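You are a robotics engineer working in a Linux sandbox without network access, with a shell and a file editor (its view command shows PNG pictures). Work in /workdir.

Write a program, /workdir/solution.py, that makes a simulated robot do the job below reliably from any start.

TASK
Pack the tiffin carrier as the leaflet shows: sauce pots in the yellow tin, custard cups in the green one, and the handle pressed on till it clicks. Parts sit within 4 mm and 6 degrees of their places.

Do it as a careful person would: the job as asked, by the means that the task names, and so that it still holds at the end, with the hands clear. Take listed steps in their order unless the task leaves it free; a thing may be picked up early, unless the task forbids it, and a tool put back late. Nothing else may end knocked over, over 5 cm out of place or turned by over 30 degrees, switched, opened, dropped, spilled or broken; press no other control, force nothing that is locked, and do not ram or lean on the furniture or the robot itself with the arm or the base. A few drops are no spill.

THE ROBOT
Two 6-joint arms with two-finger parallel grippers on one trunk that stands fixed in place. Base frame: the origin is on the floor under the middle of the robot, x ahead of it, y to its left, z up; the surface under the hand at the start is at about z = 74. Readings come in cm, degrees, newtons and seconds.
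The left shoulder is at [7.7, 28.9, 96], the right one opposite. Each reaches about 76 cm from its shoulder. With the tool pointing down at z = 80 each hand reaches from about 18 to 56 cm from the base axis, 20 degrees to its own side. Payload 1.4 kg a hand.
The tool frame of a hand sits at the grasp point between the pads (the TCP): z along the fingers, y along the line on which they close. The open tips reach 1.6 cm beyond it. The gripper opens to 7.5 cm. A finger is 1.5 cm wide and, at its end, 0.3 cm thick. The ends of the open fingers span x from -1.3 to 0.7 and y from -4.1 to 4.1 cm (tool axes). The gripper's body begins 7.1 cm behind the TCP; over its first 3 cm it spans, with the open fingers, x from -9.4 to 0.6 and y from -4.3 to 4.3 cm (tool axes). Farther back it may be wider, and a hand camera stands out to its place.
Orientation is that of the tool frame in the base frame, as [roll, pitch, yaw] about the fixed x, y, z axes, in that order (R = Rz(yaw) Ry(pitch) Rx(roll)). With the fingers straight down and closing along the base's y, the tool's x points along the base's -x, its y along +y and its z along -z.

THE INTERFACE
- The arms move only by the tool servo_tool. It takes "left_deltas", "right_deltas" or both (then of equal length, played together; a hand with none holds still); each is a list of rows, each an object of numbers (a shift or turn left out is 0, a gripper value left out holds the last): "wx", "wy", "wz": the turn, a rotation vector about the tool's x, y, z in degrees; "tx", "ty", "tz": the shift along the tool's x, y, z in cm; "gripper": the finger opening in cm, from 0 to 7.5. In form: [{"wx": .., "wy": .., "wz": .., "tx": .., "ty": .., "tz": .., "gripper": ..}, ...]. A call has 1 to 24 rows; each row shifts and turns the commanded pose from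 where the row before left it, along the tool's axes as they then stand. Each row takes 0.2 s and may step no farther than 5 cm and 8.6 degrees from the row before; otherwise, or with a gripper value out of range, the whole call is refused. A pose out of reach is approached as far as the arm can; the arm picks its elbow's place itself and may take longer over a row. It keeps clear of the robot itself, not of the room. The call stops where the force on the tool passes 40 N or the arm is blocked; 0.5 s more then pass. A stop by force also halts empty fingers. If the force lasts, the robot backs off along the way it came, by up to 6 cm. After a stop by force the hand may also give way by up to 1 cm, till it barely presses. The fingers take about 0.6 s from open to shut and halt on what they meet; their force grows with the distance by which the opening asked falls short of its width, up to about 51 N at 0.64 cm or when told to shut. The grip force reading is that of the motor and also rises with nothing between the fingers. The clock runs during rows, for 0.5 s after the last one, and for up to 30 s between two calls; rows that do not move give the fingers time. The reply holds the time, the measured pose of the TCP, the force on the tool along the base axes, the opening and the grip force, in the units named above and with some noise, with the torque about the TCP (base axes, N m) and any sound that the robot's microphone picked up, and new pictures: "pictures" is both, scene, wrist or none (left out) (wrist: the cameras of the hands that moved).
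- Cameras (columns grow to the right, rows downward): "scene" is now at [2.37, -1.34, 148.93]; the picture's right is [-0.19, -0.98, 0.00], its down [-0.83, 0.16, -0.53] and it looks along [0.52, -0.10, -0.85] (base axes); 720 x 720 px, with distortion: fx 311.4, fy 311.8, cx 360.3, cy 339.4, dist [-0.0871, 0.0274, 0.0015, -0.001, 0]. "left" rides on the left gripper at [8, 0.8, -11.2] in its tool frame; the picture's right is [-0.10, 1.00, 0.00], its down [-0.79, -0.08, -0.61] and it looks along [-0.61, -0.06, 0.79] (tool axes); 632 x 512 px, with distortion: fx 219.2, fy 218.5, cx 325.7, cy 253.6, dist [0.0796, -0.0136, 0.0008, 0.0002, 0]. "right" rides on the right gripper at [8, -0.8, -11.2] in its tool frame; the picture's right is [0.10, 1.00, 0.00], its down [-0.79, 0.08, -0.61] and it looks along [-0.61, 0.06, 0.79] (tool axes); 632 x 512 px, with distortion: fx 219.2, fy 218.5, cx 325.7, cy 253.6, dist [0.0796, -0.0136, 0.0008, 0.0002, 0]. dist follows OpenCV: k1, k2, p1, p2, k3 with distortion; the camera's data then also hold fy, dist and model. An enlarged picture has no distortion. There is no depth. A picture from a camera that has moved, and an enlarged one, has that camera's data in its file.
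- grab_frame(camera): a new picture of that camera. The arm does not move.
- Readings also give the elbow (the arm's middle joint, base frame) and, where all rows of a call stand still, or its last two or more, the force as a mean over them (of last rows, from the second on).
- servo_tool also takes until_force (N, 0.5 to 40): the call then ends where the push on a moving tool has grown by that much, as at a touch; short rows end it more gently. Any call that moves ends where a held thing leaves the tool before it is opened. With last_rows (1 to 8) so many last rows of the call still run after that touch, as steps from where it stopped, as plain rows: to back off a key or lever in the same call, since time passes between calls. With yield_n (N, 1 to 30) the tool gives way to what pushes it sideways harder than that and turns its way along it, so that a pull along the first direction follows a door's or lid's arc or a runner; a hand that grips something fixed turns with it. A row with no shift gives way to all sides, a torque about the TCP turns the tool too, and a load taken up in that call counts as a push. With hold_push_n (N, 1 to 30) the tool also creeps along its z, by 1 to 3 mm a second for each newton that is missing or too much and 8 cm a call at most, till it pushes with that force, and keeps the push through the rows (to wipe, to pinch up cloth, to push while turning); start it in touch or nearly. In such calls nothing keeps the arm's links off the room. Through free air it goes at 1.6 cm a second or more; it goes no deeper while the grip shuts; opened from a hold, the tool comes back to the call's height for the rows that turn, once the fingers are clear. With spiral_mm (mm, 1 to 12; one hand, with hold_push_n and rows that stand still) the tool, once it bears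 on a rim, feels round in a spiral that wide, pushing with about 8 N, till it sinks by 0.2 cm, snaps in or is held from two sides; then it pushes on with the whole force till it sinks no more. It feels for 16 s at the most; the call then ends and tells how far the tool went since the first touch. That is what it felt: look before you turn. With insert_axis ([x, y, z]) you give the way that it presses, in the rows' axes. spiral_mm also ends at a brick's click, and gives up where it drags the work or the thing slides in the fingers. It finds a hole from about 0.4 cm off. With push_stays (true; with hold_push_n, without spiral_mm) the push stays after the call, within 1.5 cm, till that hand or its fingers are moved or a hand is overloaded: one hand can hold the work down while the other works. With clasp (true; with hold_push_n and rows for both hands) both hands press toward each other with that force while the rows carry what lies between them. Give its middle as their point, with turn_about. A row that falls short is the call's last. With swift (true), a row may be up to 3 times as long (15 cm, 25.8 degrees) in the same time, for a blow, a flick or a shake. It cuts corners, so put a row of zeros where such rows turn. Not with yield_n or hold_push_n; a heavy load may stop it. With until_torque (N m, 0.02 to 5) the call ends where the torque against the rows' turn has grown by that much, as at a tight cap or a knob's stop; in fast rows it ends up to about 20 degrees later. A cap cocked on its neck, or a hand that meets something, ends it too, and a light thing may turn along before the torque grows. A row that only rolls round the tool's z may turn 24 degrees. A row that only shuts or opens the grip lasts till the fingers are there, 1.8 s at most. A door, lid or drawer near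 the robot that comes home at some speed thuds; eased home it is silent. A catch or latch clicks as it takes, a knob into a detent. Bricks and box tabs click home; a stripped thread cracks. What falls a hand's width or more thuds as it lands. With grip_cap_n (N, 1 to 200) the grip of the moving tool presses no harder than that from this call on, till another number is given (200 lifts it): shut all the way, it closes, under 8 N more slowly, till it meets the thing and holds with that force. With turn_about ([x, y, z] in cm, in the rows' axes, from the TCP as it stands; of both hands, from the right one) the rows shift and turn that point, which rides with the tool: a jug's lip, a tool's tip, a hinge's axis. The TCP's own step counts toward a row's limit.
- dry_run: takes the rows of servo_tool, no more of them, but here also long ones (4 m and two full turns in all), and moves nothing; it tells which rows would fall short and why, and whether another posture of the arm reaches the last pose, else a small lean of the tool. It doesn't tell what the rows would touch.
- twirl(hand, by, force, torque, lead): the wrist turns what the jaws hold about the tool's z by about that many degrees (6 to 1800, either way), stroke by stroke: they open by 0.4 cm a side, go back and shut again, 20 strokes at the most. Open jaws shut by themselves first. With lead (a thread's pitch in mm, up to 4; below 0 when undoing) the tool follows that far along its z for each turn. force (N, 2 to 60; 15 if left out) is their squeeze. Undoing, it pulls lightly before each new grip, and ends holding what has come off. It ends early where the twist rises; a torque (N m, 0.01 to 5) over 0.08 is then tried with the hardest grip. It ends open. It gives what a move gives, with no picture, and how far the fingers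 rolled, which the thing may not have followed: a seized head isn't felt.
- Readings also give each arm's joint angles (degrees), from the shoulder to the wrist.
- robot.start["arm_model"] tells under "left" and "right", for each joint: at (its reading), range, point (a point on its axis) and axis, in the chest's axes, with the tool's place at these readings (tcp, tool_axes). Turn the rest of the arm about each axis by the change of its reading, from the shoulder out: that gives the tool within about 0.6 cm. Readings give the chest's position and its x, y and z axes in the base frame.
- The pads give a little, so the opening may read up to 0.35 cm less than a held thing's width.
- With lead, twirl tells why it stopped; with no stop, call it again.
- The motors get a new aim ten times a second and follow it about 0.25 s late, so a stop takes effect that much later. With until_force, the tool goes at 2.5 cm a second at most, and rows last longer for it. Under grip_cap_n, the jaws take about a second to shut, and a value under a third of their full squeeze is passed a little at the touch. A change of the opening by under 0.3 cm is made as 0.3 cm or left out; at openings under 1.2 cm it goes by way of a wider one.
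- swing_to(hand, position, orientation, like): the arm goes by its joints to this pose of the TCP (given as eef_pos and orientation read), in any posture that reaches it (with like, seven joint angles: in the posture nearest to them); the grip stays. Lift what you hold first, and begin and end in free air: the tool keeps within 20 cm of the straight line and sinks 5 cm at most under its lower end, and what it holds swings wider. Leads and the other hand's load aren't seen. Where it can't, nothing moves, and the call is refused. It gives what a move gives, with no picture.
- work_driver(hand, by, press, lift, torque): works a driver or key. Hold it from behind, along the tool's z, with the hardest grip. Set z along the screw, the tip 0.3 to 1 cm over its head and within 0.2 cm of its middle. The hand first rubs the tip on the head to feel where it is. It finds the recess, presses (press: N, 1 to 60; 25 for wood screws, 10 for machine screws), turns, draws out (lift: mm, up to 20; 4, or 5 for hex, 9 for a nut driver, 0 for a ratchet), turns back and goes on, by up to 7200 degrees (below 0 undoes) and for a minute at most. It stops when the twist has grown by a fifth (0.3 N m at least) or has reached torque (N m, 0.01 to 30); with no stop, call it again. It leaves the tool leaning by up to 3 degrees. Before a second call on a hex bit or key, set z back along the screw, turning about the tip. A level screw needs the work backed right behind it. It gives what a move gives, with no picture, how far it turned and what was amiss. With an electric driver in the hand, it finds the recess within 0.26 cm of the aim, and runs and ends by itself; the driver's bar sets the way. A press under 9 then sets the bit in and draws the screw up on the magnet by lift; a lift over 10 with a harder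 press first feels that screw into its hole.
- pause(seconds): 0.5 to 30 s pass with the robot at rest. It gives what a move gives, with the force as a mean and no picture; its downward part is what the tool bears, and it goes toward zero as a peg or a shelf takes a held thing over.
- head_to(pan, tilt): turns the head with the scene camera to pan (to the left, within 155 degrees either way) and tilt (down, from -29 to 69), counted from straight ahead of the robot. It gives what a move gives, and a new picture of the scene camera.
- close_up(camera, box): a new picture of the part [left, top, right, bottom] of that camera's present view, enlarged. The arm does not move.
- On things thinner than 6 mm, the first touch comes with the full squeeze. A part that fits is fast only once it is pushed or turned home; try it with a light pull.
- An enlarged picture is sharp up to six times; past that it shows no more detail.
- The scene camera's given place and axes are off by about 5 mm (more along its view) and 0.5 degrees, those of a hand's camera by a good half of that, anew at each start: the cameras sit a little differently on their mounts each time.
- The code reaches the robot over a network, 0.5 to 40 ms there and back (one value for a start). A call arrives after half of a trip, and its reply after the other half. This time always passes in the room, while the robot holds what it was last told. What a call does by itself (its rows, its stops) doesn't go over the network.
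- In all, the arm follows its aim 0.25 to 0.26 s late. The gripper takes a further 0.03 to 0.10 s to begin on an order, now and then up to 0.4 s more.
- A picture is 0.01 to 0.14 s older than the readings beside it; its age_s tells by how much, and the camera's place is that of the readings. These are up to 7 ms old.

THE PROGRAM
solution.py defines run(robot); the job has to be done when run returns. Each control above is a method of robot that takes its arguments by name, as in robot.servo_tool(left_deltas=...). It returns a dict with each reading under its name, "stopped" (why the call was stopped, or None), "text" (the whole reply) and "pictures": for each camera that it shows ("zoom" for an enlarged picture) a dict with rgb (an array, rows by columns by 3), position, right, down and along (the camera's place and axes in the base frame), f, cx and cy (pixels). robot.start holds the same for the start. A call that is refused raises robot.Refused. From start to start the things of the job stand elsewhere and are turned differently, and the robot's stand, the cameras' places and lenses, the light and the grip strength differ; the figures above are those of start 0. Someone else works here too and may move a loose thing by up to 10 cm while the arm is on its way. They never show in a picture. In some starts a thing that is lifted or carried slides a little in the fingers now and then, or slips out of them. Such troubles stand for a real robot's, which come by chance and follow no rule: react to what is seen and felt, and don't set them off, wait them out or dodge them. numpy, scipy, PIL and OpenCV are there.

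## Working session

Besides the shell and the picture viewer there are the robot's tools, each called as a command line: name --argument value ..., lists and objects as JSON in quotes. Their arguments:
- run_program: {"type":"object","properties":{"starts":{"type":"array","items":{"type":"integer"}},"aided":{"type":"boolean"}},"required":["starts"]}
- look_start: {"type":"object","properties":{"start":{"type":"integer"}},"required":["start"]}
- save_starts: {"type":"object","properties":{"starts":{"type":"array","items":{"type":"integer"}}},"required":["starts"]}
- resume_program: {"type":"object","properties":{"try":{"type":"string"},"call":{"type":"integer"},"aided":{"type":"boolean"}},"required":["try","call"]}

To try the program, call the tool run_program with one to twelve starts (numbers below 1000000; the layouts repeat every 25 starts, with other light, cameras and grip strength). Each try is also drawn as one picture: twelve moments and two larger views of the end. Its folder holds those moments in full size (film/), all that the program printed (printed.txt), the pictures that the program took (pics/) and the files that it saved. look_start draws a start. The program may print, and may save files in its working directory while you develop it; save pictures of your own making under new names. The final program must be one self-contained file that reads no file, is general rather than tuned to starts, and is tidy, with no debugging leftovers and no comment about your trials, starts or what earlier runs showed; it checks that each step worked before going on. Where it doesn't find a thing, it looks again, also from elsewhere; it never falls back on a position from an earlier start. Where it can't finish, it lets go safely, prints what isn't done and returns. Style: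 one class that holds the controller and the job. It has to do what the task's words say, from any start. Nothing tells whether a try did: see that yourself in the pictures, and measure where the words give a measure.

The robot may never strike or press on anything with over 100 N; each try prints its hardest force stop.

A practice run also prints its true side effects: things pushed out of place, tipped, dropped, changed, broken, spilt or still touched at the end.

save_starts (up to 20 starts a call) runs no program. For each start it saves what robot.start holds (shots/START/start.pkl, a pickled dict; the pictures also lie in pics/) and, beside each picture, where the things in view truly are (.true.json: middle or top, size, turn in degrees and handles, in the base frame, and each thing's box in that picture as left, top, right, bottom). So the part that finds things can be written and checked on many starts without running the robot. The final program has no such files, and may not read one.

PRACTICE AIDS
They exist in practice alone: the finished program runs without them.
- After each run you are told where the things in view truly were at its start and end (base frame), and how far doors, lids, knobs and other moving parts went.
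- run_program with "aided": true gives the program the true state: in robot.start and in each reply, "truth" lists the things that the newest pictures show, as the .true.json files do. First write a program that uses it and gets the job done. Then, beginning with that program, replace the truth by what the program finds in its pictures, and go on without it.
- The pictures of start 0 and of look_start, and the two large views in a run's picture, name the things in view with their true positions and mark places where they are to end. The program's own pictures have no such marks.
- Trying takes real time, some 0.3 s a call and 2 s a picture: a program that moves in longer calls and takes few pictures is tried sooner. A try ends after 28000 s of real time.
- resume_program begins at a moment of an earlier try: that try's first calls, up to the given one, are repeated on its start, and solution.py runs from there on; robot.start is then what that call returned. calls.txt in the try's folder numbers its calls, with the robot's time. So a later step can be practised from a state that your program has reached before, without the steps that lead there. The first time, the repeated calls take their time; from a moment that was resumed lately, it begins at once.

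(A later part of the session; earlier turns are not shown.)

```bash
cd /workdir; cat src/1_geometry.py src/2_shapes.py
```

```text
"""Packs the tiffin carrier in the leaflet's order and presses its handle on.

Lengths are in cm and angles in degrees. A pose is a 4 x 4 matrix. A part's own frame lies in the middle
of its underside, with z up and x along the line of the rods. The world is what the scene camera sees;
the hands' errors against it are estimated from the pictures as the job goes on.
"""
import contextlib
import itertools
import math

import cv2
import numpy as np
from numpy.linalg import inv, norm
from scipy.spatial import ConvexHull
from scipy.spatial.transform import Rotation

X, Y, Z = np.eye(3)

SIDE = {"left": 1, "right": -1}
UPPER_ARM, FOREARM, ELBOW_BEND, WRIST = 26.4, 25.224, 13.79, 7.4
TCP_FROM_WRIST = np.array([4.4, 0.0, 16.64])
JOINT_MIN = np.array([-100.0, -80.0, 26.0, -87.0, 15.0, -118.0])
JOINT_MAX = np.array([100.0, 110.0, 165.0, 87.0, 165.0, 118.0])
STICK_SLIP = np.array([0.05, 0.08, 0.1, 0.3, 0.08, 0.08])
STIFFNESS = np.array([120.0, 120.0, 110.0, 20.0, 20.0, 17.0])  # N cm for a degree
PLATE_FRONT, PLATE_TOP, COLUMN_RADIUS = 15.5, 85.5, 6.5
STRETCHED = 55.0  # under this elbow angle, small moves grow rough
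PARKED = np.array([-45.0, -14.0, 94.0, 82.0, 90.0, 0.0])

ROD_X, ROD_TOP, SLOT_X = 6.8, 17.7, 2.65
TIN_FLOOR, TIN_RIM, LUG_BOTTOM, LUG_PLAY = 0.72, 5.0, 3.2, 0.15
GRIP_Z, GRIP_RADIUS = 4.75, 1.0
SEATS = {"blue tin": 0.79, "yellow tin": 5.27, "green tin": 9.75, "lid": 14.12, "handle": 16.4}
PAD = np.array([-0.15, 0.0, 0.8])
SOFT_GRIP = {"pot": 15, "cup": 10}
ON_ITS_SIDE = {"pot": (82,), "cup": (61, 85)}
RIGHTING_STEP = 72
REGRASP_COST = 2.0
SIZE_ERROR = 0.005
CELL = 0.15  # of the view from above
LEFTMOST = 44.0
STEPS = ("blue tin", "yellow tin", "first pot", "second pot", "green tin", "first cup", "second cup", "lid", "handle")
HOLDER = {"pot": "yellow tin", "cup": "green tin"}
TINS = ("blue tin", "yellow tin", "green tin")
KIND = {"frame": "frame", "blue tin": "rice tin", "yellow tin": "tin", "first pot": "pot", "second pot": "pot",
        "green tin": "tin", "first cup": "cup", "second cup": "cup", "lid": "lid", "handle": "handle",
        "peg board": "board"}


# ---------------------------------------------------------------- poses and the arms' geometry

def unit(v):
    return v / norm(v, axis=-1, keepdims=True)


def pose(rotation, position=(0, 0, 0)):
    m = np.eye(4)
    m[:3, :3], m[:3, 3] = rotation, position
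    return m


def shift(v):
    return pose(np.eye(3), v)


def turn(axis, degrees):
    return pose(cv2.Rodrigues(axis * math.radians(degrees))[0])


def apply(m, points):
    return points @ m[:3, :3].T + m[:3, 3]


def change(a, b, point=np.zeros(3)):
    """Shift of a body's point and turn of the body, in world axes, from pose a to pose b."""
    spin = Rotation.from_matrix(b[:3, :3] @ a[:3, :3].T).as_rotvec(degrees=True)
    return np.r_[apply(b, point) - apply(a, point), spin]


def changed(a, step, point=np.zeros(3)):
    """The pose that lies this change away from a."""
    pivot = apply(a, point)
    return shift(pivot + step[:3]) @ turn(step[3:], 1) @ shift(-pivot) @ a


def yaw(m):
    return math.degrees(math.atan2(m[1, 0], m[0, 0]))


def lean(m):
    return math.degrees(math.acos(min(1.0, max(-1.0, m[2, 2]))))


def tipped(m):
    """The lean of a thing that is too far over to fall back on its base, else 0."""
    return lean(m) if lean(m) > 40 else 0.0


def shoulder(hand):
    return np.array([6.0, 30.0 * SIDE[hand], 96.0])


def forward(hand, q):
    """The tool's pose at the joint angles q."""
    side = SIDE[hand]
    angles = np.radians([q[1], q[1] + q[2] - ELBOW_BEND, q[1] + q[2] + q[3]])
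    links = np.array([UPPER_ARM, FOREARM, WRIST])
    wrist = [2 + links @ np.sin(angles), 0, links @ np.cos(angles)]
    return (shift(shoulder(hand)) @ turn(Z, -side * q[0]) @ shift(wrist) @ turn(Y, q[1] + q[2] + q[3])
            @ turn(X, side * (90 - q[4])) @ turn(Z, -side * q[5]) @ shift(TCP_FROM_WRIST))


def backward(hand, tool):
    """The elbow-up joint angles for a tool pose, regardless of their limits; None where it is out of reach."""
    side = SIDE[hand]
    x, y, z = apply(tool, -TCP_FROM_WRIST) - shoulder(hand)
    azimuth = math.degrees(math.atan2(y, x))
    r = turn(Z, -azimuth) @ tool
    pitch = math.atan2(r[0, 2], r[2, 2]) % (2 * math.pi)
    out, up = math.hypot(x, y) - 2 - WRIST * math.sin(pitch), z - WRIST * math.cos(pitch)
    cosine = (out ** 2 + up ** 2 - UPPER_ARM ** 2 - FOREARM ** 2) / (2 * UPPER_ARM * FOREARM)
    if abs(cosine) > 1:
        return None
    elbow = math.acos(cosine)
    upper = math.atan2(out, up) - math.atan2(FOREARM * math.sin(elbow), UPPER_ARM + FOREARM * cosine)
    upper, elbow, pitch, swing, roll = np.degrees(
        [upper, elbow, pitch, math.asin(np.clip(-r[1, 2], -1, 1)), math.atan2(r[1, 0], r[1, 1])])
    elbow += ELBOW_BEND
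    return np.array([-side * azimuth, upper, elbow, pitch - upper - elbow, 90 - side * swing, -side * roll])


def link_poses(hand, q):
    """The poses of the upper arm and of the forearm, each with its z along it."""
    upper = shift(shoulder(hand)) @ turn(Z, -SIDE[hand] * q[0]) @ shift(2 * X) @ turn(Y, q[1])
    return upper, upper @ shift(UPPER_ARM * Z) @ turn(Y, q[2] - ELBOW_BEND)


def dead_band(q):
    """About how far a joint's aim has to be turned back before friction lets the joint follow."""
    return np.array([0.62, 1.6 + 0.9 * math.sin(math.radians(q[1])), 1.8, 1.3, 1.2, 1.0])


# ---------------------------------------------------------------- models of the parts and of the hand
# An edge sample is a row of: point (3), tangent (3), radius of the rod whose outline it is, contrast
# (-1: brighter inside, 1: darker inside, 0: either) and where it shows (1: near side, -1: far side, 0: both).

def ring(radius, z, count, x=0.0, contrast=0, side=0, rounding=0.0):
    angles = (np.arange(count) + 0.5) * 2 * np.pi / count
    out = np.c_[np.cos(angles), np.sin(angles), np.zeros(count)]
    return np.c_[radius * out + [x, 0, z], np.cross(Z, out), np.tile([rounding, contrast, side], (count, 1))]


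def line(a, b, count, contrast=0, radius=0.0):
    a, b = np.array(a, float), np.array(b, float)
    share = (np.arange(count)[:, None] + 0.5) / count
    return np.c_[a + share * (b - a), np.tile(np.r_[unit(b - a), radius, contrast, 0], (count, 1))]


def polyline(corners, counts, contrast=0):
    return np.vstack([line(a, b, count, contrast) for a, b, count in zip(corners, corners[1:], counts)])


def flanks(a, b, radius, count, contrast=0):
    return np.vstack([line(a, b, count, contrast, radius), line(b, a, count, contrast, radius)])


def hoops(radius, heights, x=0.0, count=None):
    return np.vstack([ring(radius, z, count or int(14 * radius) + 4, x)[:, :3] for z in heights])


def lattice(xs, ys, zs):
    return np.array(list(itertools.product(xs, ys, zs)), float)


def solid(points):
    """The planes that bound the points' convex hull."""
    return np.unique(np.round(ConvexHull(points).equations, 4), axis=0)


def drum(radius, bottom, top, x=0.0):
    return hoops(radius, (bottom, top), x, 24 if radius > 3 else 12)


def shape(edges, pieces, cloud, symmetry=180, bowls=()):
    """Edges to match, convex pieces that hide things (bowls: those open on top) and a cloud to keep clear of."""
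    cloud = np.vstack(cloud)
    centre = (cloud.min(0) + cloud.max(0)) / 2
    return {"edges": np.vstack(edges), "pieces": pieces, "solids": [solid(piece) for piece in pieces], "bowls": bowls,
            "cloud": cloud, "centre": centre, "size": norm(cloud - centre, axis=1).max(),
            "turns": range(0, 360, symmetry)}


def resting(model, spot, heading, tilt):
    """The pose of a thing that touches a level surface, with its middle over a spot and tipped towards a heading."""
    place = turn(Z, heading) @ turn(Y, tilt) @ shift(-model["centre"])
    return shift(spot - Z * apply(place, np.vstack(model["pieces"]))[:, 2].min()) @ place


def moved_edges(m, edges):
    return np.c_[apply(m, edges[:, :3]), edges[:, 3:6] @ m[:3, :3].T, edges[:, 6:]]


def assembly(parts):
    """One shape made of several, given as pairs of shape and pose."""
    pieces, bowls = [], []
    for model, place in parts:
        bowls += [len(pieces) + index for index in model["bowls"]]
        pieces += [apply(place, piece) for piece in model["pieces"]]
    return shape([moved_edges(place, model["edges"]) for model, place in parts], pieces,
                 [apply(place, model["cloud"]) for model, place in parts], bowls=bowls)


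def tin_shape(divided, covered=False):
    edges = [flanks([0, 0, 0.8], [0, 0, 4.4], 5.5, 8)]
    if covered:
        edges += [ring(5.53, 4.79, 50, contrast=1, side=1), ring(5.49, 4.97, 50, contrast=-1, side=1)]
    else:
        edges += [ring(5.23, 4.72, 70, contrast=-1, side=-1), ring(5.3, 5.02, 70, contrast=-1, side=1),
                  ring(5.53, 4.85, 50, side=1), ring(5.5, 4.98, 50, side=-1), ring(5.5, 0.52, 40, side=1)]
    pieces, cloud = [drum(5.35, 0.5, 4.87)], [hoops(5.5, (0.5, 2, 3.5, 5)), hoops(5.2, (2, 3.5, 5))]
    for s in (-1, 1):
        edges += [ring(1.1, 4.22, 24, s * ROD_X), ring(0.43, 4.22, 16, s * ROD_X, contrast=1),
                  ring(1.1, 3.24, 12, s * ROD_X, side=1)]
        pieces.append(drum(1.1, 3.24, 4.22, s * ROD_X))
        cloud.append(hoops(1.1, (3.2, 4.2), s * ROD_X))
        if divided:
            edges.append(line([0.14 * s, -4.9 * s, 3.2], [0.14 * s, 4.9 * s, 3.2], 20, contrast=-1))
            cloud.append(lattice([0.14 * s], np.linspace(-5, 5, 21), (2, 3.2)))
    return shape(edges, pieces, cloud, bowls=[] if covered else [0])


def frame_shape():
    edges, pieces = [ring(5.4, 0.55, 70, contrast=-1)], [drum(5.38, 0, 0.55)]
    cloud = [hoops(radius, [0.5]) for radius in (1.5, 3.5, 5.4)]
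    for s in (-1, 1):
        tab = np.array([[5.6, -1.07, 0.42], [7.87, -1.07, 0.42], [7.87, 1.07, 0.42], [5.6, 1.07, 0.42]]) * [s, s, 1]
        edges += [polyline(tab, (6, 6, 6), contrast=-1), ring(0.2, 17.4, 8, s * ROD_X, side=-1),
                  flanks([s * ROD_X, 0, 1], [s * ROD_X, 0, 17.2], 0.28, 30)]
        pieces += [drum(0.25, 0, 17.4, s * ROD_X), np.vstack([tab * [1, 1, 0], tab * [1, 1, 0.95]])]
        cloud += [tab * [1, 1, 0], hoops(0.3, np.linspace(0.5, ROD_TOP, 36), s * ROD_X, 4)]
    return shape(edges, pieces, cloud)


def pot_shape():
    edges = [ring(2.0, 2.9, 40, side=1), ring(2.1, 2.85, 40, side=-1), ring(1.81, 0.05, 40),
             ring(2.1, 2.1, 30), flanks([0, 0, 2.2], [0, 0, 2.75], 2.1, 4),
             flanks([0, 0, 0.2], [0, 0, 2], 1.87, 6)]
    return shape(edges, [drum(2.05, 2.2, 2.8), drum(1.75, 0, 2.2)], [hoops(2.1, (0, 1.5, 2.9)), hoops(1, [2.9])], 15)


def cup_shape():
    belly = ring(1.3, 0.95, 30, side=1, rounding=0.66)
    edges = [ring(2.11, 2.7, 50), ring(1.95, 2.7, 40, side=1), ring(1.9, 2.32, 40, side=-1),
             ring(2.08, 2.44, 36, contrast=-1, side=1), ring(2.08, 2.05, 36, contrast=1, side=1), ring(1.46, 0, 30),
             belly, belly * [1, 1, 1, -1, -1, -1, 1, 1, 1], flanks([0, 0, 1.2], [0, 0, 2.6], 2.06, 6)]
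    foot, knee, rim = (hoops(radius, [z], count=16) for radius, z in ((1.42, 0.03), (1.9, 0.9), (2.0, 2.65)))
    cloud = [hoops(2.1, (0, 1.5, 2.7)), hoops(1, [2.7])]
    return shape(edges, [np.vstack([knee, rim]), np.vstack([foot, knee])], cloud, 15, bowls=[0])


def lid_shape():
    edges = [ring(5.52, 0.88, 90, contrast=-1), ring(5.51, 0.62, 60, contrast=-1, side=1),
             ring(1.04, 3.02, 24, contrast=1, side=-1), ring(1.04, 1.37, 24, contrast=1, side=1),
             flanks([0, 0, 1.5], [0, 0, 2.9], 1.04, 6)]
    cloud = [hoops(5.5, (0, 0.9)), hoops(3.5, [1.0]), hoops(1.05, (1.5, 3.2))]
    return shape(edges, [drum(0.9, 1, 3.1), np.vstack([drum(5.4, 0.1, 0.8), drum(1, 1, 1.25)])], cloud, 15)


def handle_shape():
    length, width, under, over = 7.65, 0.85, 1.38, 1.68
    along = shift(Z * GRIP_Z) @ turn(Y, 90)
    edges = [flanks([-3.75, 0, GRIP_Z], [3.75, 0, GRIP_Z], GRIP_RADIUS, 14)]
    pieces = [lattice((-length, length), (-width, width), (under, over)),
              apply(along, drum(GRIP_RADIUS - 0.03, -4.05, 4.05))]
    cloud = [lattice(np.linspace(-length, length, 31), (-width, width), (under, over)),
             apply(along, hoops(GRIP_RADIUS, np.linspace(-4, 4, 13), count=12))]
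    for s in (-1, 1):
        edges += [line([-length, s * width, z], [length, s * width, z], 14) for z in (under, over)]
        edges += [line([s * length, -width, z], [s * length, width, z], 3) for z in (under, over)]
        end = moved_edges(along, ring(0.8, s * 4.03, 10))
        wire = np.array([[5.67, 0, 1.8], [5.67, 0, 3.66], [5.52, 0, 4.2], [5.12, 0, 4.6], [4.58, 0, GRIP_Z],
                         [4.1, 0, GRIP_Z]]) * [s, 1, 1]
        edges += [flanks(a, b, 0.26, count) for a, b, count in zip(wire, wire[1:], (8, 2, 2, 2, 2))]
        edges += [end, ring(0.79, -0.02, 20, s * ROD_X), flanks([s * ROD_X, 0, 0.15], [s * ROD_X, 0, 1.3], 0.79, 5)]
        pieces.append(drum(0.76, 0, under, s * ROD_X))
        cloud += [hoops(0.8, (0, 0.7), s * ROD_X), wire, lattice([5.67 * s], [0], (2.4, 3))]
    return shape(edges, pieces, cloud)


def board_shape():
    top = np.array([[8.5, -2.5, 1], [8.5, 2.5, 1], [-8.5, 2.5, 1], [-8.5, -2.5, 1], [8.5, -2.5, 1]])
    edges = [polyline(top, (10, 30, 10, 30))]
    edges += [flanks([s * ROD_X, 0, 1.1], [s * ROD_X, 0, 2.2], 0.25, 4) for s in (-1, 1)]
    cloud = [lattice(np.linspace(-8.5, 8.5, 35), np.linspace(-2.5, 2.5, 11), [1]), top * [1, 1, 0]]
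    cloud += [hoops(0.25, (1.6, 2.3), s * ROD_X) for s in (-1, 1)]
    return shape(edges, [lattice((-8.5, 8.5), (-2.5, 2.5), (0, 0.95))], cloud)


def finger_outline(opening):
    """The edges of both fingers as the hand's camera sees them, in the tool's frame."""
    corners = np.array([[-4.47, 0.19, -2.86], [-1.63, 0, 0.29], [-0.44, 0, 1.6], [0.53, 0.03, 1.6], [0.6, 0.27, 1.6],
                        [0.62, 0.74, -1.15], [0.62, 1.79, -3.63]]) + Y * opening / 2
    edges = [polyline(corners * [1, s, 1], (14, 7, 4, 3, 10, 14)) for s in (-1, 1)]
    return shape(edges, [], [corners, corners * [1, -1, 1]])


def hand_pieces(hand, opening):
    """Corners of the convex pieces of a hand: the fingers' sections, body, wrist, camera stalk and camera."""
    sections = [(1.6, -0.44, 0.3), (-1.15, -2.9, 0.75), (-4, -6.3, 2.0), (-5, -9, 2.3), (-7.1, -9.4, 2.3)]
    layers = [lattice((back, 0.6), (opening / 2, opening / 2 + thick), [z]) for z, back, thick in sections]
    pieces = [np.vstack(pair) * [1, s, 1] for s in (-1, 1) for pair in zip(layers, layers[1:])]
    y = 0.8 * SIDE[hand]
    return pieces + [lattice((-9.4, 0.6), (-4.3, 4.3), (-10.5, -7.1)), hoops(4.2, (-28, -10.5), -4.4, 10),
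                     lattice((-1, 7), (y - 0.7, y + 0.7), (-13, -11.3)),
                     lattice((6.4, 10), (y - 1.6, y + 1.6), (-13.3, -9.7))]


def pinch(x, y, lowest, heading, tilt):
    """A tool pose with its pads over (x, y), its tips down to lowest and its fingers leaning towards heading."""
    tool = turn(Z, heading) @ turn(Y, 180 - tilt)
    pad = apply(tool, PAD)
    tip = apply(tool, np.array([[-0.44, 0, 1.6], [0.6, 0, 1.6]]))[:, 2].min()
    return shift([x - pad[0], y - pad[1], lowest - tip]) @ tool


def grasp_of(tool, width, play, force, cost):
    """A way to hold a part: the tool's pose in the part's frame, the width held and the fingers' play on each side."""
    return {"tool": tool, "width": width, "play": play, "force": force, "cost": cost}


def handle_grasp(roll, tilt):
    tool = shift(Z * GRIP_Z) @ turn(X, roll) @ pinch(0, 0, -0.55, 0, tilt)
    return grasp_of(tool, 2 * GRIP_RADIUS, 0.6, 200, abs(roll) / 60 + tilt / 25)


def righting_grasps(kind):
    """The ways to hold a tipped pot or cup across its axis, from all round, with the pads clear of the table."""
    return [grasp_of(shift(Z * (1.5 + 0.6 * math.cos(math.radians(angle)))) @ turn(Y, 180 - angle) @ shift(-PAD),
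                     4.2, 0.7, SOFT_GRIP[kind], 0) for angle in range(-180, 180, 6)]


def grasps(kind):
    """The ways to hold a kind of part."""
    def wall(lowest, cost):
        return [grasp_of(turn(Z, -s * 8) @ pinch(0, s * 5.35, lowest, 0, tilt), 0.3, 0.9, 200, cost + abs(tilt) / 25)
                for s in (-1, 1) for tilt in (0, 10, 20, 30, 40)]

    tilts = (-8, 0, 8, 16, 25, 35, 45, 52)
    if kind == "rice tin":
        return wall(3.7, 0)
    if kind == "tin":
        return wall(2.6, 2) + [grasp_of(pinch(0, 0, 1.5, 90, tilt), 0.3, 1.0, 200, abs(tilt - 15) / 25)
                               for tilt in (0, 8, 16, 25, 35, 45)]
    if kind in ("pot", "cup"):
        lowest = 1.45 if kind == "pot" else 1.25
        return [grasp_of(pinch(0, 0, lowest, 0, tilt), 4.2, 0.7, SOFT_GRIP[kind], (tilt / 22) ** 2) for tilt in tilts]
    if kind == "lid":
        return [grasp_of(pinch(0, 0, 1.6, 0, tilt), 2.1, 1.0, 40, abs(tilt - 10) / 25) for tilt in tilts]
    if kind == "frame":
        return [grasp_of(pinch(ROD_X, 0, 12.5, heading, tilt), 0.6, 1.2, 200, abs(tilt - 16) / 25)
                for heading in (-90, 90) for tilt in (8, 16, 25, 35)]
    return [handle_grasp(roll, tilt) for size in (0, 30, 60, 70, 80, 90, 105, 120) for roll in {-size, size}
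            for tilt in (0, 15, 30, 45)]
```

```bash
cd /workdir; cat src/3_matching.py src/4_motion.py
```

```text
# ---------------------------------------------------------------- matching models with pictures

def picture_pose(picture):
    return pose(np.c_[picture["right"], picture["down"], picture["along"]], picture["position"])


def pixels(picture, points):
    """Where points, given in the camera's frame, show in the picture."""
    depth = np.maximum(points[..., 2], 0.1)
    x, y = points[..., 0] / depth, points[..., 1] / depth
    if picture.get("dist") is not None:
        k1, k2, p1, p2, k3 = picture["dist"]
        r2 = x * x + y * y
        gain = 1 + r2 * (k1 + r2 * (k2 + r2 * k3))
        x, y = x * gain + 2 * p1 * x * y + p2 * (r2 + 2 * x * x), y * gain + p1 * (r2 + 2 * y * y) + 2 * p2 * x * y
    return np.stack([picture["f"] * x + picture["cx"], picture.get("fy", picture["f"]) * y + picture["cy"]], -1)


def sample(image, uv):
    uv = uv.astype(np.float32)
    return cv2.remap(image, uv[..., 0], uv[..., 1], cv2.INTER_LINEAR, borderMode=cv2.BORDER_REPLICATE)


def view_of(picture, name, camera):
    """An undistorted picture, smoothed for finding edges, with its camera's name and pose in the world."""
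    image = cv2.GaussianBlur(picture["rgb"].astype(np.float32), (0, 0), 0.9)
    return {"image": image, "name": name, "camera": camera, **{key: picture[key] for key in ("f", "cx", "cy")}}


def stitch(pictures):
    """One picture made of close-ups that were taken from the same camera pose."""
    f = pictures[0]["f"]
    lows = np.array([-np.array([p["cx"], p["cy"]]) * f / p["f"] for p in pictures])
    highs = lows + [(np.array(p["rgb"].shape[1::-1]) - 1) * f / p["f"] for p in pictures]
    size = (highs.max(0) - lows.min(0)).astype(int)
    rgb = None
    for picture, low in zip(pictures, lows - lows.min(0)):
        warp = np.c_[np.eye(2) * f / picture["f"], low]
        border = cv2.BORDER_REPLICATE if rgb is None else cv2.BORDER_TRANSPARENT
        rgb = cv2.warpAffine(picture["rgb"], warp, tuple(size), dst=rgb, borderMode=border)
    return {"rgb": rgb, "f": f, "cx": -lows[:, 0].min(), "cy": -lows[:, 1].min()}


def hidden(points, eye, model):
    """Which points a model hides from the eye, both given in the model's frame; a camera's own housing hides none."""
    out = np.zeros(len(points), bool)
    way, far = unit(eye - points), norm(eye - points, axis=1)
    for index, planes in enumerate(model["solids"]):
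        if (planes[:, :3] @ eye + planes[:, 3]).max() < 1.5:
            continue
        rate = way @ planes[:, :3].T
        crossing = -(points @ planes[:, :3].T + planes[:, 3] + 0.03) / np.where(abs(rate) < 1e-9, 1e-9, rate)
        leave = np.where(rate >= 0, crossing, np.inf)
        enter = np.maximum(np.where(rate < 0, crossing, -np.inf).max(1), 0)
        hit = np.minimum(leave.min(1), far) - enter > 0.05
        if index in model["bowls"]:
            hit &= (enter > 0) | (planes[leave.argmin(1), 2] < 0.99)
        out |= hit
    return out


def unhidden(eye, points, blockers):
    """Which world points lie behind none of the blockers, pairs of model and pose."""
    ok, rays = np.ones(len(points), bool), unit(points - eye)
    for model, place in blockers:
        offset = apply(place, model["centre"]) - eye
        near = ok & (offset @ offset - (rays @ offset) ** 2 < (model["size"] + 0.5) ** 2)
        if near.any():
            back = inv(place)
            ok[near] = ~hidden(apply(back, points[near]), apply(back, eye), model)
    return ok


def in_sight(view, points, blockers):
    """Which world points lie inside the picture and behind none of the blockers."""
    seen = apply(inv(view["camera"]), points)
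    uv = pixels(view, seen)
    ok = (seen[:, 2] > 1) & (uv > 3).all(1) & (uv < np.array(view["image"].shape[1::-1]) - 4).all(1)
    ok[ok] = unhidden(view["camera"][:3, 3], points[ok], blockers)
    return ok


def outline(view, model, place, blockers=()):
    """The model's edge samples that show in the view: world points, pixels, normals in the picture, contrasts."""
    edges = model["edges"]
    tangents, radii = edges[:, 3:6], edges[:, 6:7]
    to_eye = apply(inv(place), view["camera"][:3, 3]) - edges[:, :3]
    across = to_eye - tangents * (to_eye * tangents).sum(1, keepdims=True)
    share = np.clip(radii / norm(across, axis=1, keepdims=True), 0, 1)
    across = unit(across)
    points = apply(place, edges[:, :3] + radii * (share * across + np.sqrt(1 - share ** 2) * np.cross(tangents, across)))
    ok = edges[:, 8] * (np.cross(tangents, Z) * to_eye).sum(1) >= 0
    ok[ok] = in_sight(view, points[ok], [(model, place), *blockers])
    points, to_camera = points[ok], inv(view["camera"])
    uv = pixels(view, apply(to_camera, points))
    ahead = pixels(view, apply(to_camera, points + 0.01 * tangents[ok] @ place[:3, :3].T))
    return points, uv, unit(ahead - uv + 1e-9)[:, ::-1] * [-1, 1], edges[ok, 7]


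def edge_strength(gradient, contrast):
    return np.where(contrast != 0, np.maximum(contrast * gradient.mean(-1), 0), np.sqrt((gradient ** 2).mean(-1)))


def nearest_edges(view, uv, normals, contrasts, reach):
    """For each sample, the offset along its normal to the likeliest edge within reach pixels, and a weight."""
    offsets = np.arange(-reach - 2, reach + 3)
    rays = uv[:, None] + offsets[:, None] * normals[:, None]
    sideways = normals[:, None, ::-1] * [1.5, -1.5]
    profile = sum(sample(view["image"], rays + s * sideways) for s in (-1, 0, 1)) / 3
    strength = edge_strength((profile[:, 2:] - profile[:, :-2]) / 2, contrasts[:, None])
    before, peak, after = strength[:, :-2], strength[:, 1:-1], strength[:, 2:]
    weight = np.where((peak >= before) & (peak > after) & (peak > 2), peak / (peak + 8), 0)
    best = np.arange(len(uv)), (weight * np.exp(-(offsets[2:-2] / reach) ** 2)).argmax(1)
    fraction = 0.5 * (before - after)[best] / np.minimum((before - 2 * peak + after)[best], -1e-6)
    return offsets[2:-2][best[1]] + np.clip(fraction, -0.5, 0.5), weight[best]


def slide(view, model, place, radius, blockers=()):
    """Slides the model across the view, by up to radius, to where its outline meets the most edges."""
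    _, uv, normals, contrasts = outline(view, model, place, blockers)
    ray = apply(inv(view["camera"]) @ place, model["centre"])
    reach = radius * view["f"] / ray[2]
    step = max(2, round(reach / 22))
    steps = np.arange(-round(reach / step), round(reach / step) + 1) * step
    if step not in view:
        view[step] = np.gradient(cv2.GaussianBlur(view["image"], (0, 0), 0.6 * step), axis=(0, 1))
    down, right = view[step]
    score = np.zeros((len(steps), len(steps)))
    for (u, v), normal, contrast in zip(np.round(uv).astype(int), normals, contrasts):
        window = np.ix_(np.clip(v + steps, 0, down.shape[0] - 1), np.clip(u + steps, 0, down.shape[1] - 1))
        strength = edge_strength(normal[0] * right[window] + normal[1] * down[window], contrast)
        score += strength / (strength + 10 / step)
    row, column = np.unravel_index(score.argmax(), score.shape)
    moved = np.array([steps[column], steps[row], 0]) * ray[2] / view["f"]
    return shift(view["camera"][:3, :3] @ moved) @ place


def fit(view, model, guess, spread, blockers=(), reaches=(10, 7, 5, 3, 3), start=None):
    """Fits the model's edges to the view, near a guess whose six errors have the given spread.

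    Blur makes a thing look a little larger or smaller than it is, so its size is a seventh unknown.
    Returns the pose, the share of edge samples that were met and the information that the view holds on the pose.
    """
    place = guess if start is None else start
    prior = np.diag(1 / np.r_[spread, SIZE_ERROR] ** 2)
    for reach in reaches:
        points, uv, normals, contrasts = outline(view, model, place, blockers)
        if len(points) < 20:
            return guess, 0.0, np.zeros((6, 6))
        offsets, weights = nearest_edges(view, uv, normals, contrasts, reach)
        seen = apply(inv(view["camera"]), points)
        slope = np.c_[normals, -(normals * seen[:, :2]).sum(1) / seen[:, 2]] * view["f"] / seen[:, 2:]
        slope = slope @ view["camera"][:3, :3].T
        levers = points - apply(place, model["centre"])
        jacobian = np.c_[slope, np.radians(np.cross(levers, slope)), (levers * slope).sum(1)]
        pull, step = prior @ np.r_[change(place, guess, model["centre"]), 0], np.zeros(7)
        for scale in (reach / 2, reach / 4, reach / 5):
            trust = weights / (1 + ((offsets - jacobian @ step) / scale) ** 2) ** 2 / (reach / 3) ** 2
            information = jacobian.T @ (trust[:, None] * jacobian)
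            step = np.linalg.solve(information + prior, jacobian.T @ (trust * offsets) + pull)
        place = changed(place, step[:6], model["centre"])
    information -= np.outer(information[6], information[6]) / (information[6, 6] + prior[6, 6])
    met = (abs(offsets - jacobian @ step) < 1.2) & (weights > 0.2)
    return place, met.sum() / max(len(met), 45), information[:6, :6]


def best_fit(view, model, guess, spread, radius, blockers, tries):
    """The best of several fits that start at various poses within a radius of the guess."""
    scale = view["f"] / norm(apply(guess, model["centre"]) - view["camera"][:3, 3])
    reaches = [reach for reach in (22, 15, 10) if reach <= 0.5 * radius * scale] + [7, 5, 3, 3]
    best, scatter = fit(view, model, guess, spread, blockers, reaches), np.random.default_rng(0)
    for attempt in range(tries):
        if best[1] > 0.75:
            break
        around, share, slack = (best[0], 0.2, 0.4) if attempt % 2 else (guess, 0.5 if attempt else 0, 1)
        start = changed(around, scatter.normal(0, np.multiply(spread, share)), model["centre"])
        if attempt % 4 < 2:
            start = slide(view, model, start, slack * radius, blockers)
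        best = max(best, fit(view, model, guess, spread, blockers, reaches, start), key=lambda found: found[1])
    return best


def agreement(view, model, place, blockers=()):
    """How well the model's edges lie on edges of the view, from 0 to 1, without any fitting."""
    _, uv, normals, contrasts = outline(view, model, place, blockers)
    if len(uv) < 20:
        return 0.0
    offsets, weights = nearest_edges(view, uv, normals, contrasts, 4)
    return np.mean(weights * np.exp(-(offsets / 3) ** 2))


def peaks(score, apart, count):
    """Rows and columns of the highest maxima of a score that lie apart from each other."""
    score = score.copy()
    for _ in range(count):
        row, column = np.unravel_index(score.argmax(), score.shape)
        yield row, column
        cv2.circle(score, (int(column), int(row)), int(apart), float(score.min()), -1)


def circle_score(image, radius):
    """For each pixel, how much of a circle of this radius around it lies on edges."""
    down, across = np.gradient(cv2.GaussianBlur(image, (0, 0), 1.0), axis=(0, 1))
    score = np.zeros(image.shape[:2], np.float32)
    for angle in np.linspace(0, np.pi, 18, endpoint=False):
        c, s = math.cos(angle), math.sin(angle)
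        strength = np.sqrt(((c * down + s * across) ** 2).mean(-1))
        for sign in (-1, 1):
            score += np.roll(strength / (strength + 6), (round(sign * radius * c), round(sign * radius * s)), (0, 1))
    return score


def body_of(pieces):
    """A hand, with what it holds, as convex pieces for measuring gaps and for hiding things."""
    solids = [solid(piece) for piece in pieces]
    corners = np.vstack(pieces)
    centre = (corners.min(0) + corners.max(0)) / 2
    return {"solids": solids, "bowls": (), "planes": np.vstack(solids), "corners": corners, "centre": centre,
            "firsts": np.cumsum([0] + [len(planes) for planes in solids[:-1]]),
            "size": norm(corners - centre, axis=1).max(), "low": corners.min(0) - 3, "high": corners.max(0) + 3}


def gap(body, tool, cloud):
    """The gap between a body at a tool pose and a cloud of points, up to 3."""
    points = (cloud - tool[:3, 3]) @ tool[:3, :3]
    points = points[((points > body["low"]) & (points < body["high"])).all(1)]
    if not len(points):
        return 3.0
    heights = body["planes"][:, :3] @ points.T + body["planes"][:, 3:]
    return min(3.0, np.maximum.reduceat(heights, body["firsts"]).min())


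class TiffinPacker:
    """The arms' controller and the job. A step that goes wrong raises RuntimeError and is then tried anew."""

    def __init__(self, robot):
        self.robot = robot
        self.reply = robot.start
        self.lenses = dict(robot.start["pictures"])
        self.shapes = {"frame": frame_shape(), "rice tin": tin_shape(False), "tin": tin_shape(True),
                       "pot": pot_shape(), "cup": cup_shape(), "lid": lid_shape(), "handle": handle_shape(),
                       "board": board_shape(), "covered tin": tin_shape(False, True),
                       "link": body_of([drum(4.3, -3, FOREARM + 3)])}
        self.bodies = {}
        self.arms = {}
        for hand in SIDE:
            read = self.read_joints(hand)
            self.arms[hand] = {
                "aim": read, "way": np.ones(6), "friction": np.ones(6), "opening": 7.5,
                "mount": inv(forward(hand, read)) @ picture_pose(self.lenses[hand]),
                "error": np.zeros(9), "covariance": np.diag([2.0] * 3 + [3.0] * 3 + [0.7] * 3) ** 2, "seen at": None}
        self.levelling = np.eye(4)
        self.table = 74.0
        self.table_edge = np.array([30.0, -62.0])
        self.backdrop = np.zeros((0, 3))
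        self.places = {}
        self.packed = {}
        self.held = None
        self.attempts = []
        self.daring = 0.0
        self.sounds = ""

    # ------------------------------------------------------------ moving the arms

    def read_joints(self, hand):
        rotation = Rotation.from_euler("xyz", self.reply[hand + "_orientation"], degrees=True).as_matrix()
        q = backward(hand, pose(rotation, self.reply[hand + "_eef_pos"]))
        return np.delete(self.reply[hand + "_joint angles"], 2) if q is None else q

    def tool(self, hand, q=None):
        """Where the tool truly is at these joint readings, or at the present ones."""
        error = self.arms[hand]["error"]
        return shift(error[6:]) @ forward(hand, (self.read_joints(hand) if q is None else q) + error[:6])

    def joints(self, hand, tool):
        """The joint readings that put the tool truly at a pose; None where the arm cannot."""
        error = self.arms[hand]["error"]
        q = backward(hand, shift(-error[6:]) @ tool)
        if q is None:
            return None
        q -= error[:6]
        return q if ((q > JOINT_MIN) & (q < JOINT_MAX)).all() else None

    def jacobian(self, hand, point, q=None):
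        """How a point of the tool shifts, and how the tool turns, for a degree of each joint."""
        q = self.read_joints(hand) if q is None else q
        return np.column_stack([change(self.tool(hand, q), self.tool(hand, q + step), point) for step in np.eye(6)])

    def servo(self, hand, rows, **options):
        self.reply = self.robot.servo_tool(**{hand + "_deltas": rows}, **options)
        self.sounds += self.reply.get("heard", "")
        trouble = self.reply["stopped"] or self.reply.get(hand + " hand out of reach, approached as far as the arm can")
        if trouble:
            self.arms[hand]["aim"] = self.read_joints(hand)
            if "left the tool" in trouble:
                self.held = None
            raise RuntimeError(f"the {hand} arm was stopped: {trouble}")

    def aim(self, hand, aims, **options):
        """Sends the arm's aim through these joint angles, in rows of an allowed length."""
        arm, todo, rows = self.arms[hand], [*aims, aims[-1]], []
        last = arm["aim"]
        while todo:
            step = change(np.eye(4), inv(forward(hand, last)) @ forward(hand, todo[0]))
            if norm(step[:3]) > 4.5 or norm(step[3:]) > 8:
                todo.insert(0, (last + todo[0]) / 2)
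                continue
            rows.append(dict(zip(("tx", "ty", "tz", "wx", "wy", "wz"), step.tolist())))
            last = todo.pop(0)
            if len(rows) == 24 or not todo:
                self.servo(hand, rows, **options)
                arm["aim"], rows = last, []

    def follow(self, hand, path, **options):
        """Takes the joint readings along a path, leading each joint by what its friction holds back."""
        arm, aims = self.arms[hand], []
        reached = self.read_joints(hand)
        lead = np.clip(arm["aim"] - reached, -8, 8)
        for target in path:
            turning = (target - reached) * arm["way"] < -0.06
            arm["way"] = np.where(turning, -arm["way"], arm["way"])
            lead = lead + turning * arm["way"] * arm["friction"] * dead_band(target)
            reached = np.where((target - reached) * arm["way"] > 0, target, reached)
            aims.append(np.clip(reached + lead, JOINT_MIN - [5, 5, 10, 0, 5, 0], JOINT_MAX))
        self.aim(hand, aims, **options)

    def line(self, hand, start, end, step=1.0):
        """The joint path along a straight line between two tool poses; None where it leaves the arm's reach."""
        whole = change(start, end)
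        count = max(1, math.ceil(max(norm(whole[:3]), norm(whole[3:]) / 3) / step))
        path = [self.joints(hand, changed(start, whole * k / count)) for k in range(1, count + 1)]
        return None if any(q is None for q in path) else path

    def go_straight(self, hand, end, step=1.0, **options):
        path = self.line(hand, self.tool(hand), end, step)
        if path is None:
            raise RuntimeError(f"the {hand} arm cannot reach its aim")
        self.follow(hand, path, **options)

    def nudge(self, hand, rest, jacobian):
        """Makes a small correction with those joints whose sticking spoils it least, and learns their friction."""
        arm, before = self.arms[hand], self.read_joints(hand)
        steps = [np.linalg.pinv(jacobian * used) @ rest for used in itertools.product((0, 1), repeat=6)]

        def spoilt(step):
            slip = STICK_SLIP * (abs(step) > 1e-6) * np.where(step * arm["way"] < 0, 1.6, 1) + 0.1 * abs(step)
            return norm(rest - jacobian @ step) ** 2 + norm(jacobian * slip) ** 2

        step, way = min(steps[1:], key=spoilt), arm["way"]
        self.follow(hand, [before + step])
        short = (before + step - self.read_joints(hand)) * arm["way"] * (way != arm["way"])
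        arm["friction"] = np.clip(arm["friction"] + 0.6 * short / dead_band(before), 0.4, 1.6)

    def settle(self, hand, end, tolerance):
        """Corrects the tool's pose until it, or the part it holds, is within the tolerance."""
        point = apply(self.held["hold"], self.model(self.held["name"])["centre"]) if self.held else np.zeros(3)
        weights = np.array([1, 1, 0.7, 0.05, 0.05, 0.1])
        tolerance *= 1 + max(STRETCHED - self.read_joints(hand)[2], 0) / 12
        for _ in range(6):
            rest = weights * change(self.tool(hand), end, point)
            if norm(rest) < tolerance:
                break
            if norm(rest) > 1:
                self.go_straight(hand, end, 1.5)
            else:
                self.nudge(hand, rest, weights[:, None] * self.jacobian(hand, point))

    def set_opening(self, hand, opening):
        self.arms[hand]["opening"] = opening
        if abs(self.reply[hand + "_opening"] - opening) > 0.15:
            self.servo(hand, [{"gripper": opening}] * 2, grip_cap_n=200)

    # ------------------------------------------------------------ finding a clear way

    def model(self, name):
        return self.shapes[KIND[name]]

    def book(self, name, place):
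        """Makes a part one with the frame, at a pose against it; None takes it out again."""
        self.packed = {key: value for key, value in {**self.packed, name: place}.items() if value is not None}
        self.places.pop(name, None)
        top = max([0] + [SEATS[key] for key in self.packed if key in SEATS])
        parts = [(self.model(key), value) if value[2, 3] > top - 0.5 or key == "lid"
                 else (self.shapes["covered tin"], value)
                 for key, value in self.packed.items() if key in SEATS or value[2, 3] > top]
        self.shapes["frame"] = assembly([(frame_shape(), np.eye(4))] + parts)

    def unbook(self, name):
        """Makes a packed part a thing of its own again."""
        place = self.places["frame"] @ self.packed[name]
        self.book(name, None)
        self.places[name] = place

    def standing(self, *but):
        """Name and pose of every known thing that is not in a hand; what is packed counts as part of the frame."""
        return [(name, place) for name, place in self.places.items() if name not in but]

    def cloud(self, *but):
        return np.vstack([self.backdrop] + [apply(place, self.model(name)["cloud"])
                                            for name, place in self.standing(*but)])

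    def body(self, hand, opening):
        key = hand, round(opening, 1)
        if key not in self.bodies:
            self.bodies[key] = body_of(hand_pieces(*key))
        return self.bodies[key]

    def room_gaps(self, body, tool):
        """A body's gaps to the table and to the wall beside the table."""
        low = apply(tool, body["corners"]).min(0)
        return low[2] - self.table, low[1] - (self.table_edge[1] - 3)

    def own_gap(self, hand, q):
        """A hand's gap, at these joint readings, to the plate that carries the arms and to its own arm's column."""
        corners = self.body(hand, 4.0)["corners"]
        x, y, z = apply(forward(hand, q), corners[corners[:, 2] > -14]).T
        column = np.hypot(x - shoulder(hand)[0], y - shoulder(hand)[1]) - COLUMN_RADIUS
        return min(np.maximum(x - PLATE_FRONT, z - PLATE_TOP).min(), column.min())

    def sweep(self, hand, start, end):
        """A joint path between two tool poses that keeps a held part upright."""
        a, b = self.joints(hand, start), self.joints(hand, end)
        count = math.ceil(max(norm(start[:3, 3] - end[:3, 3]) / 2, abs(b - a).max() / 5, 1))
        path = []
        for share in (1 - np.cos(np.arange(1, count + 1) * np.pi / count)) / 2:
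            q = a + share * (b - a)
            if self.held and self.held["name"] != "handle":
                tool = self.tool(hand, q)
                up = unit((1 - share) * start[2, :3] + share * end[2, :3])
                q = self.joints(hand, changed(tool, np.r_[0, 0, 0, np.degrees(np.cross(tool[:3, :3] @ up, Z))]))
                if q is None:
                    return None
            path.append(q)
        return path

    def raised(self, hand, tool, height):
        """The tool pose raised by a height, and drawn in towards the shoulder where the reach demands it."""
        inward = unit((shoulder(hand) - tool[:3, 3]) * [1, 1, 0])
        for back in (0, 3, 6, 10, 15) if height else (0,):
            via = shift(height * Z + back * inward) @ tool
            if self.joints(hand, shift(-inward * (height > 0)) @ via) is not None:
                return via
        return None

    def route(self, hand, end, margin, detours):
        """The joint path to a tool pose that best keeps the margin: up, across and down; None if there is none."""
        start, cloud = self.tool(hand), self.cloud()
        pieces = hand_pieces(hand, self.arms[hand]["opening"])
        if self.held:
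            pieces += [apply(self.held["hold"], piece) for piece in self.model(self.held["name"])["pieces"]]
        body = body_of(pieces)

        def room(tool):
            return min(gap(body, tool, cloud), *self.room_gaps(body, tool))

        tightest = min(room(start), room(end), 1.0) - 0.5

        def price(path):
            total = 0.0 if path else math.inf
            for q in path or ():
                clear = room(self.tool(hand, q))
                if clear < tightest:
                    return math.inf
                total += 10 * max(margin - clear, 0) ** 3 + 10 * max(2 - self.own_gap(hand, q), 0) ** 3
                total += (max(q[2] - 140, 0) / 5) ** 2
            return total

        def ways_out(tool):
            for height in (0, 4, 8, 13, 19):
                top = self.raised(hand, tool, height)
                up = None if top is None else self.line(hand, tool, top, 1.5)
                cost = height + price(up)
                for aside in [np.zeros(3), *detours] if cost < math.inf else ():
                    onward = self.line(hand, top, shift(aside) @ top, 1.5) if aside.any() else []
                    if onward is not None:
                        yield cost + (norm(aside) + price(onward) if onward else 0), shift(aside) @ top, up + onward

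        least, best = math.inf, None
        pairs = sorted(itertools.product(ways_out(start), ways_out(end)), key=lambda pair: pair[0][0] + pair[1][0])
        for (up_cost, top, up), (down_cost, over, down) in pairs[:300]:
            if up_cost + down_cost >= least:
                break
            across = self.sweep(hand, top, over)
            cost = up_cost + down_cost + price(across)
            if cost < least:
                least, best = cost, up + across + down[-2::-1] + [self.joints(hand, end)]
        return best

    def travel(self, hand, end, margin=2.5):
        path = self.route(hand, end, margin, ()) or self.route(hand, end, margin, hoops(12, (0, 7), count=6))
        if path is None:
            raise RuntimeError(f"the {hand} arm has no clear way")
        self.follow(hand, path)

    def park(self, hand, swing=0.0):
        """Takes an empty hand out of the scene camera's sight."""
        q = PARKED + [swing, 0, 0, 0, 0, 0]
        if abs(self.read_joints(hand) - q).max() > 5:
            self.travel(hand, self.tool(hand, q))
```

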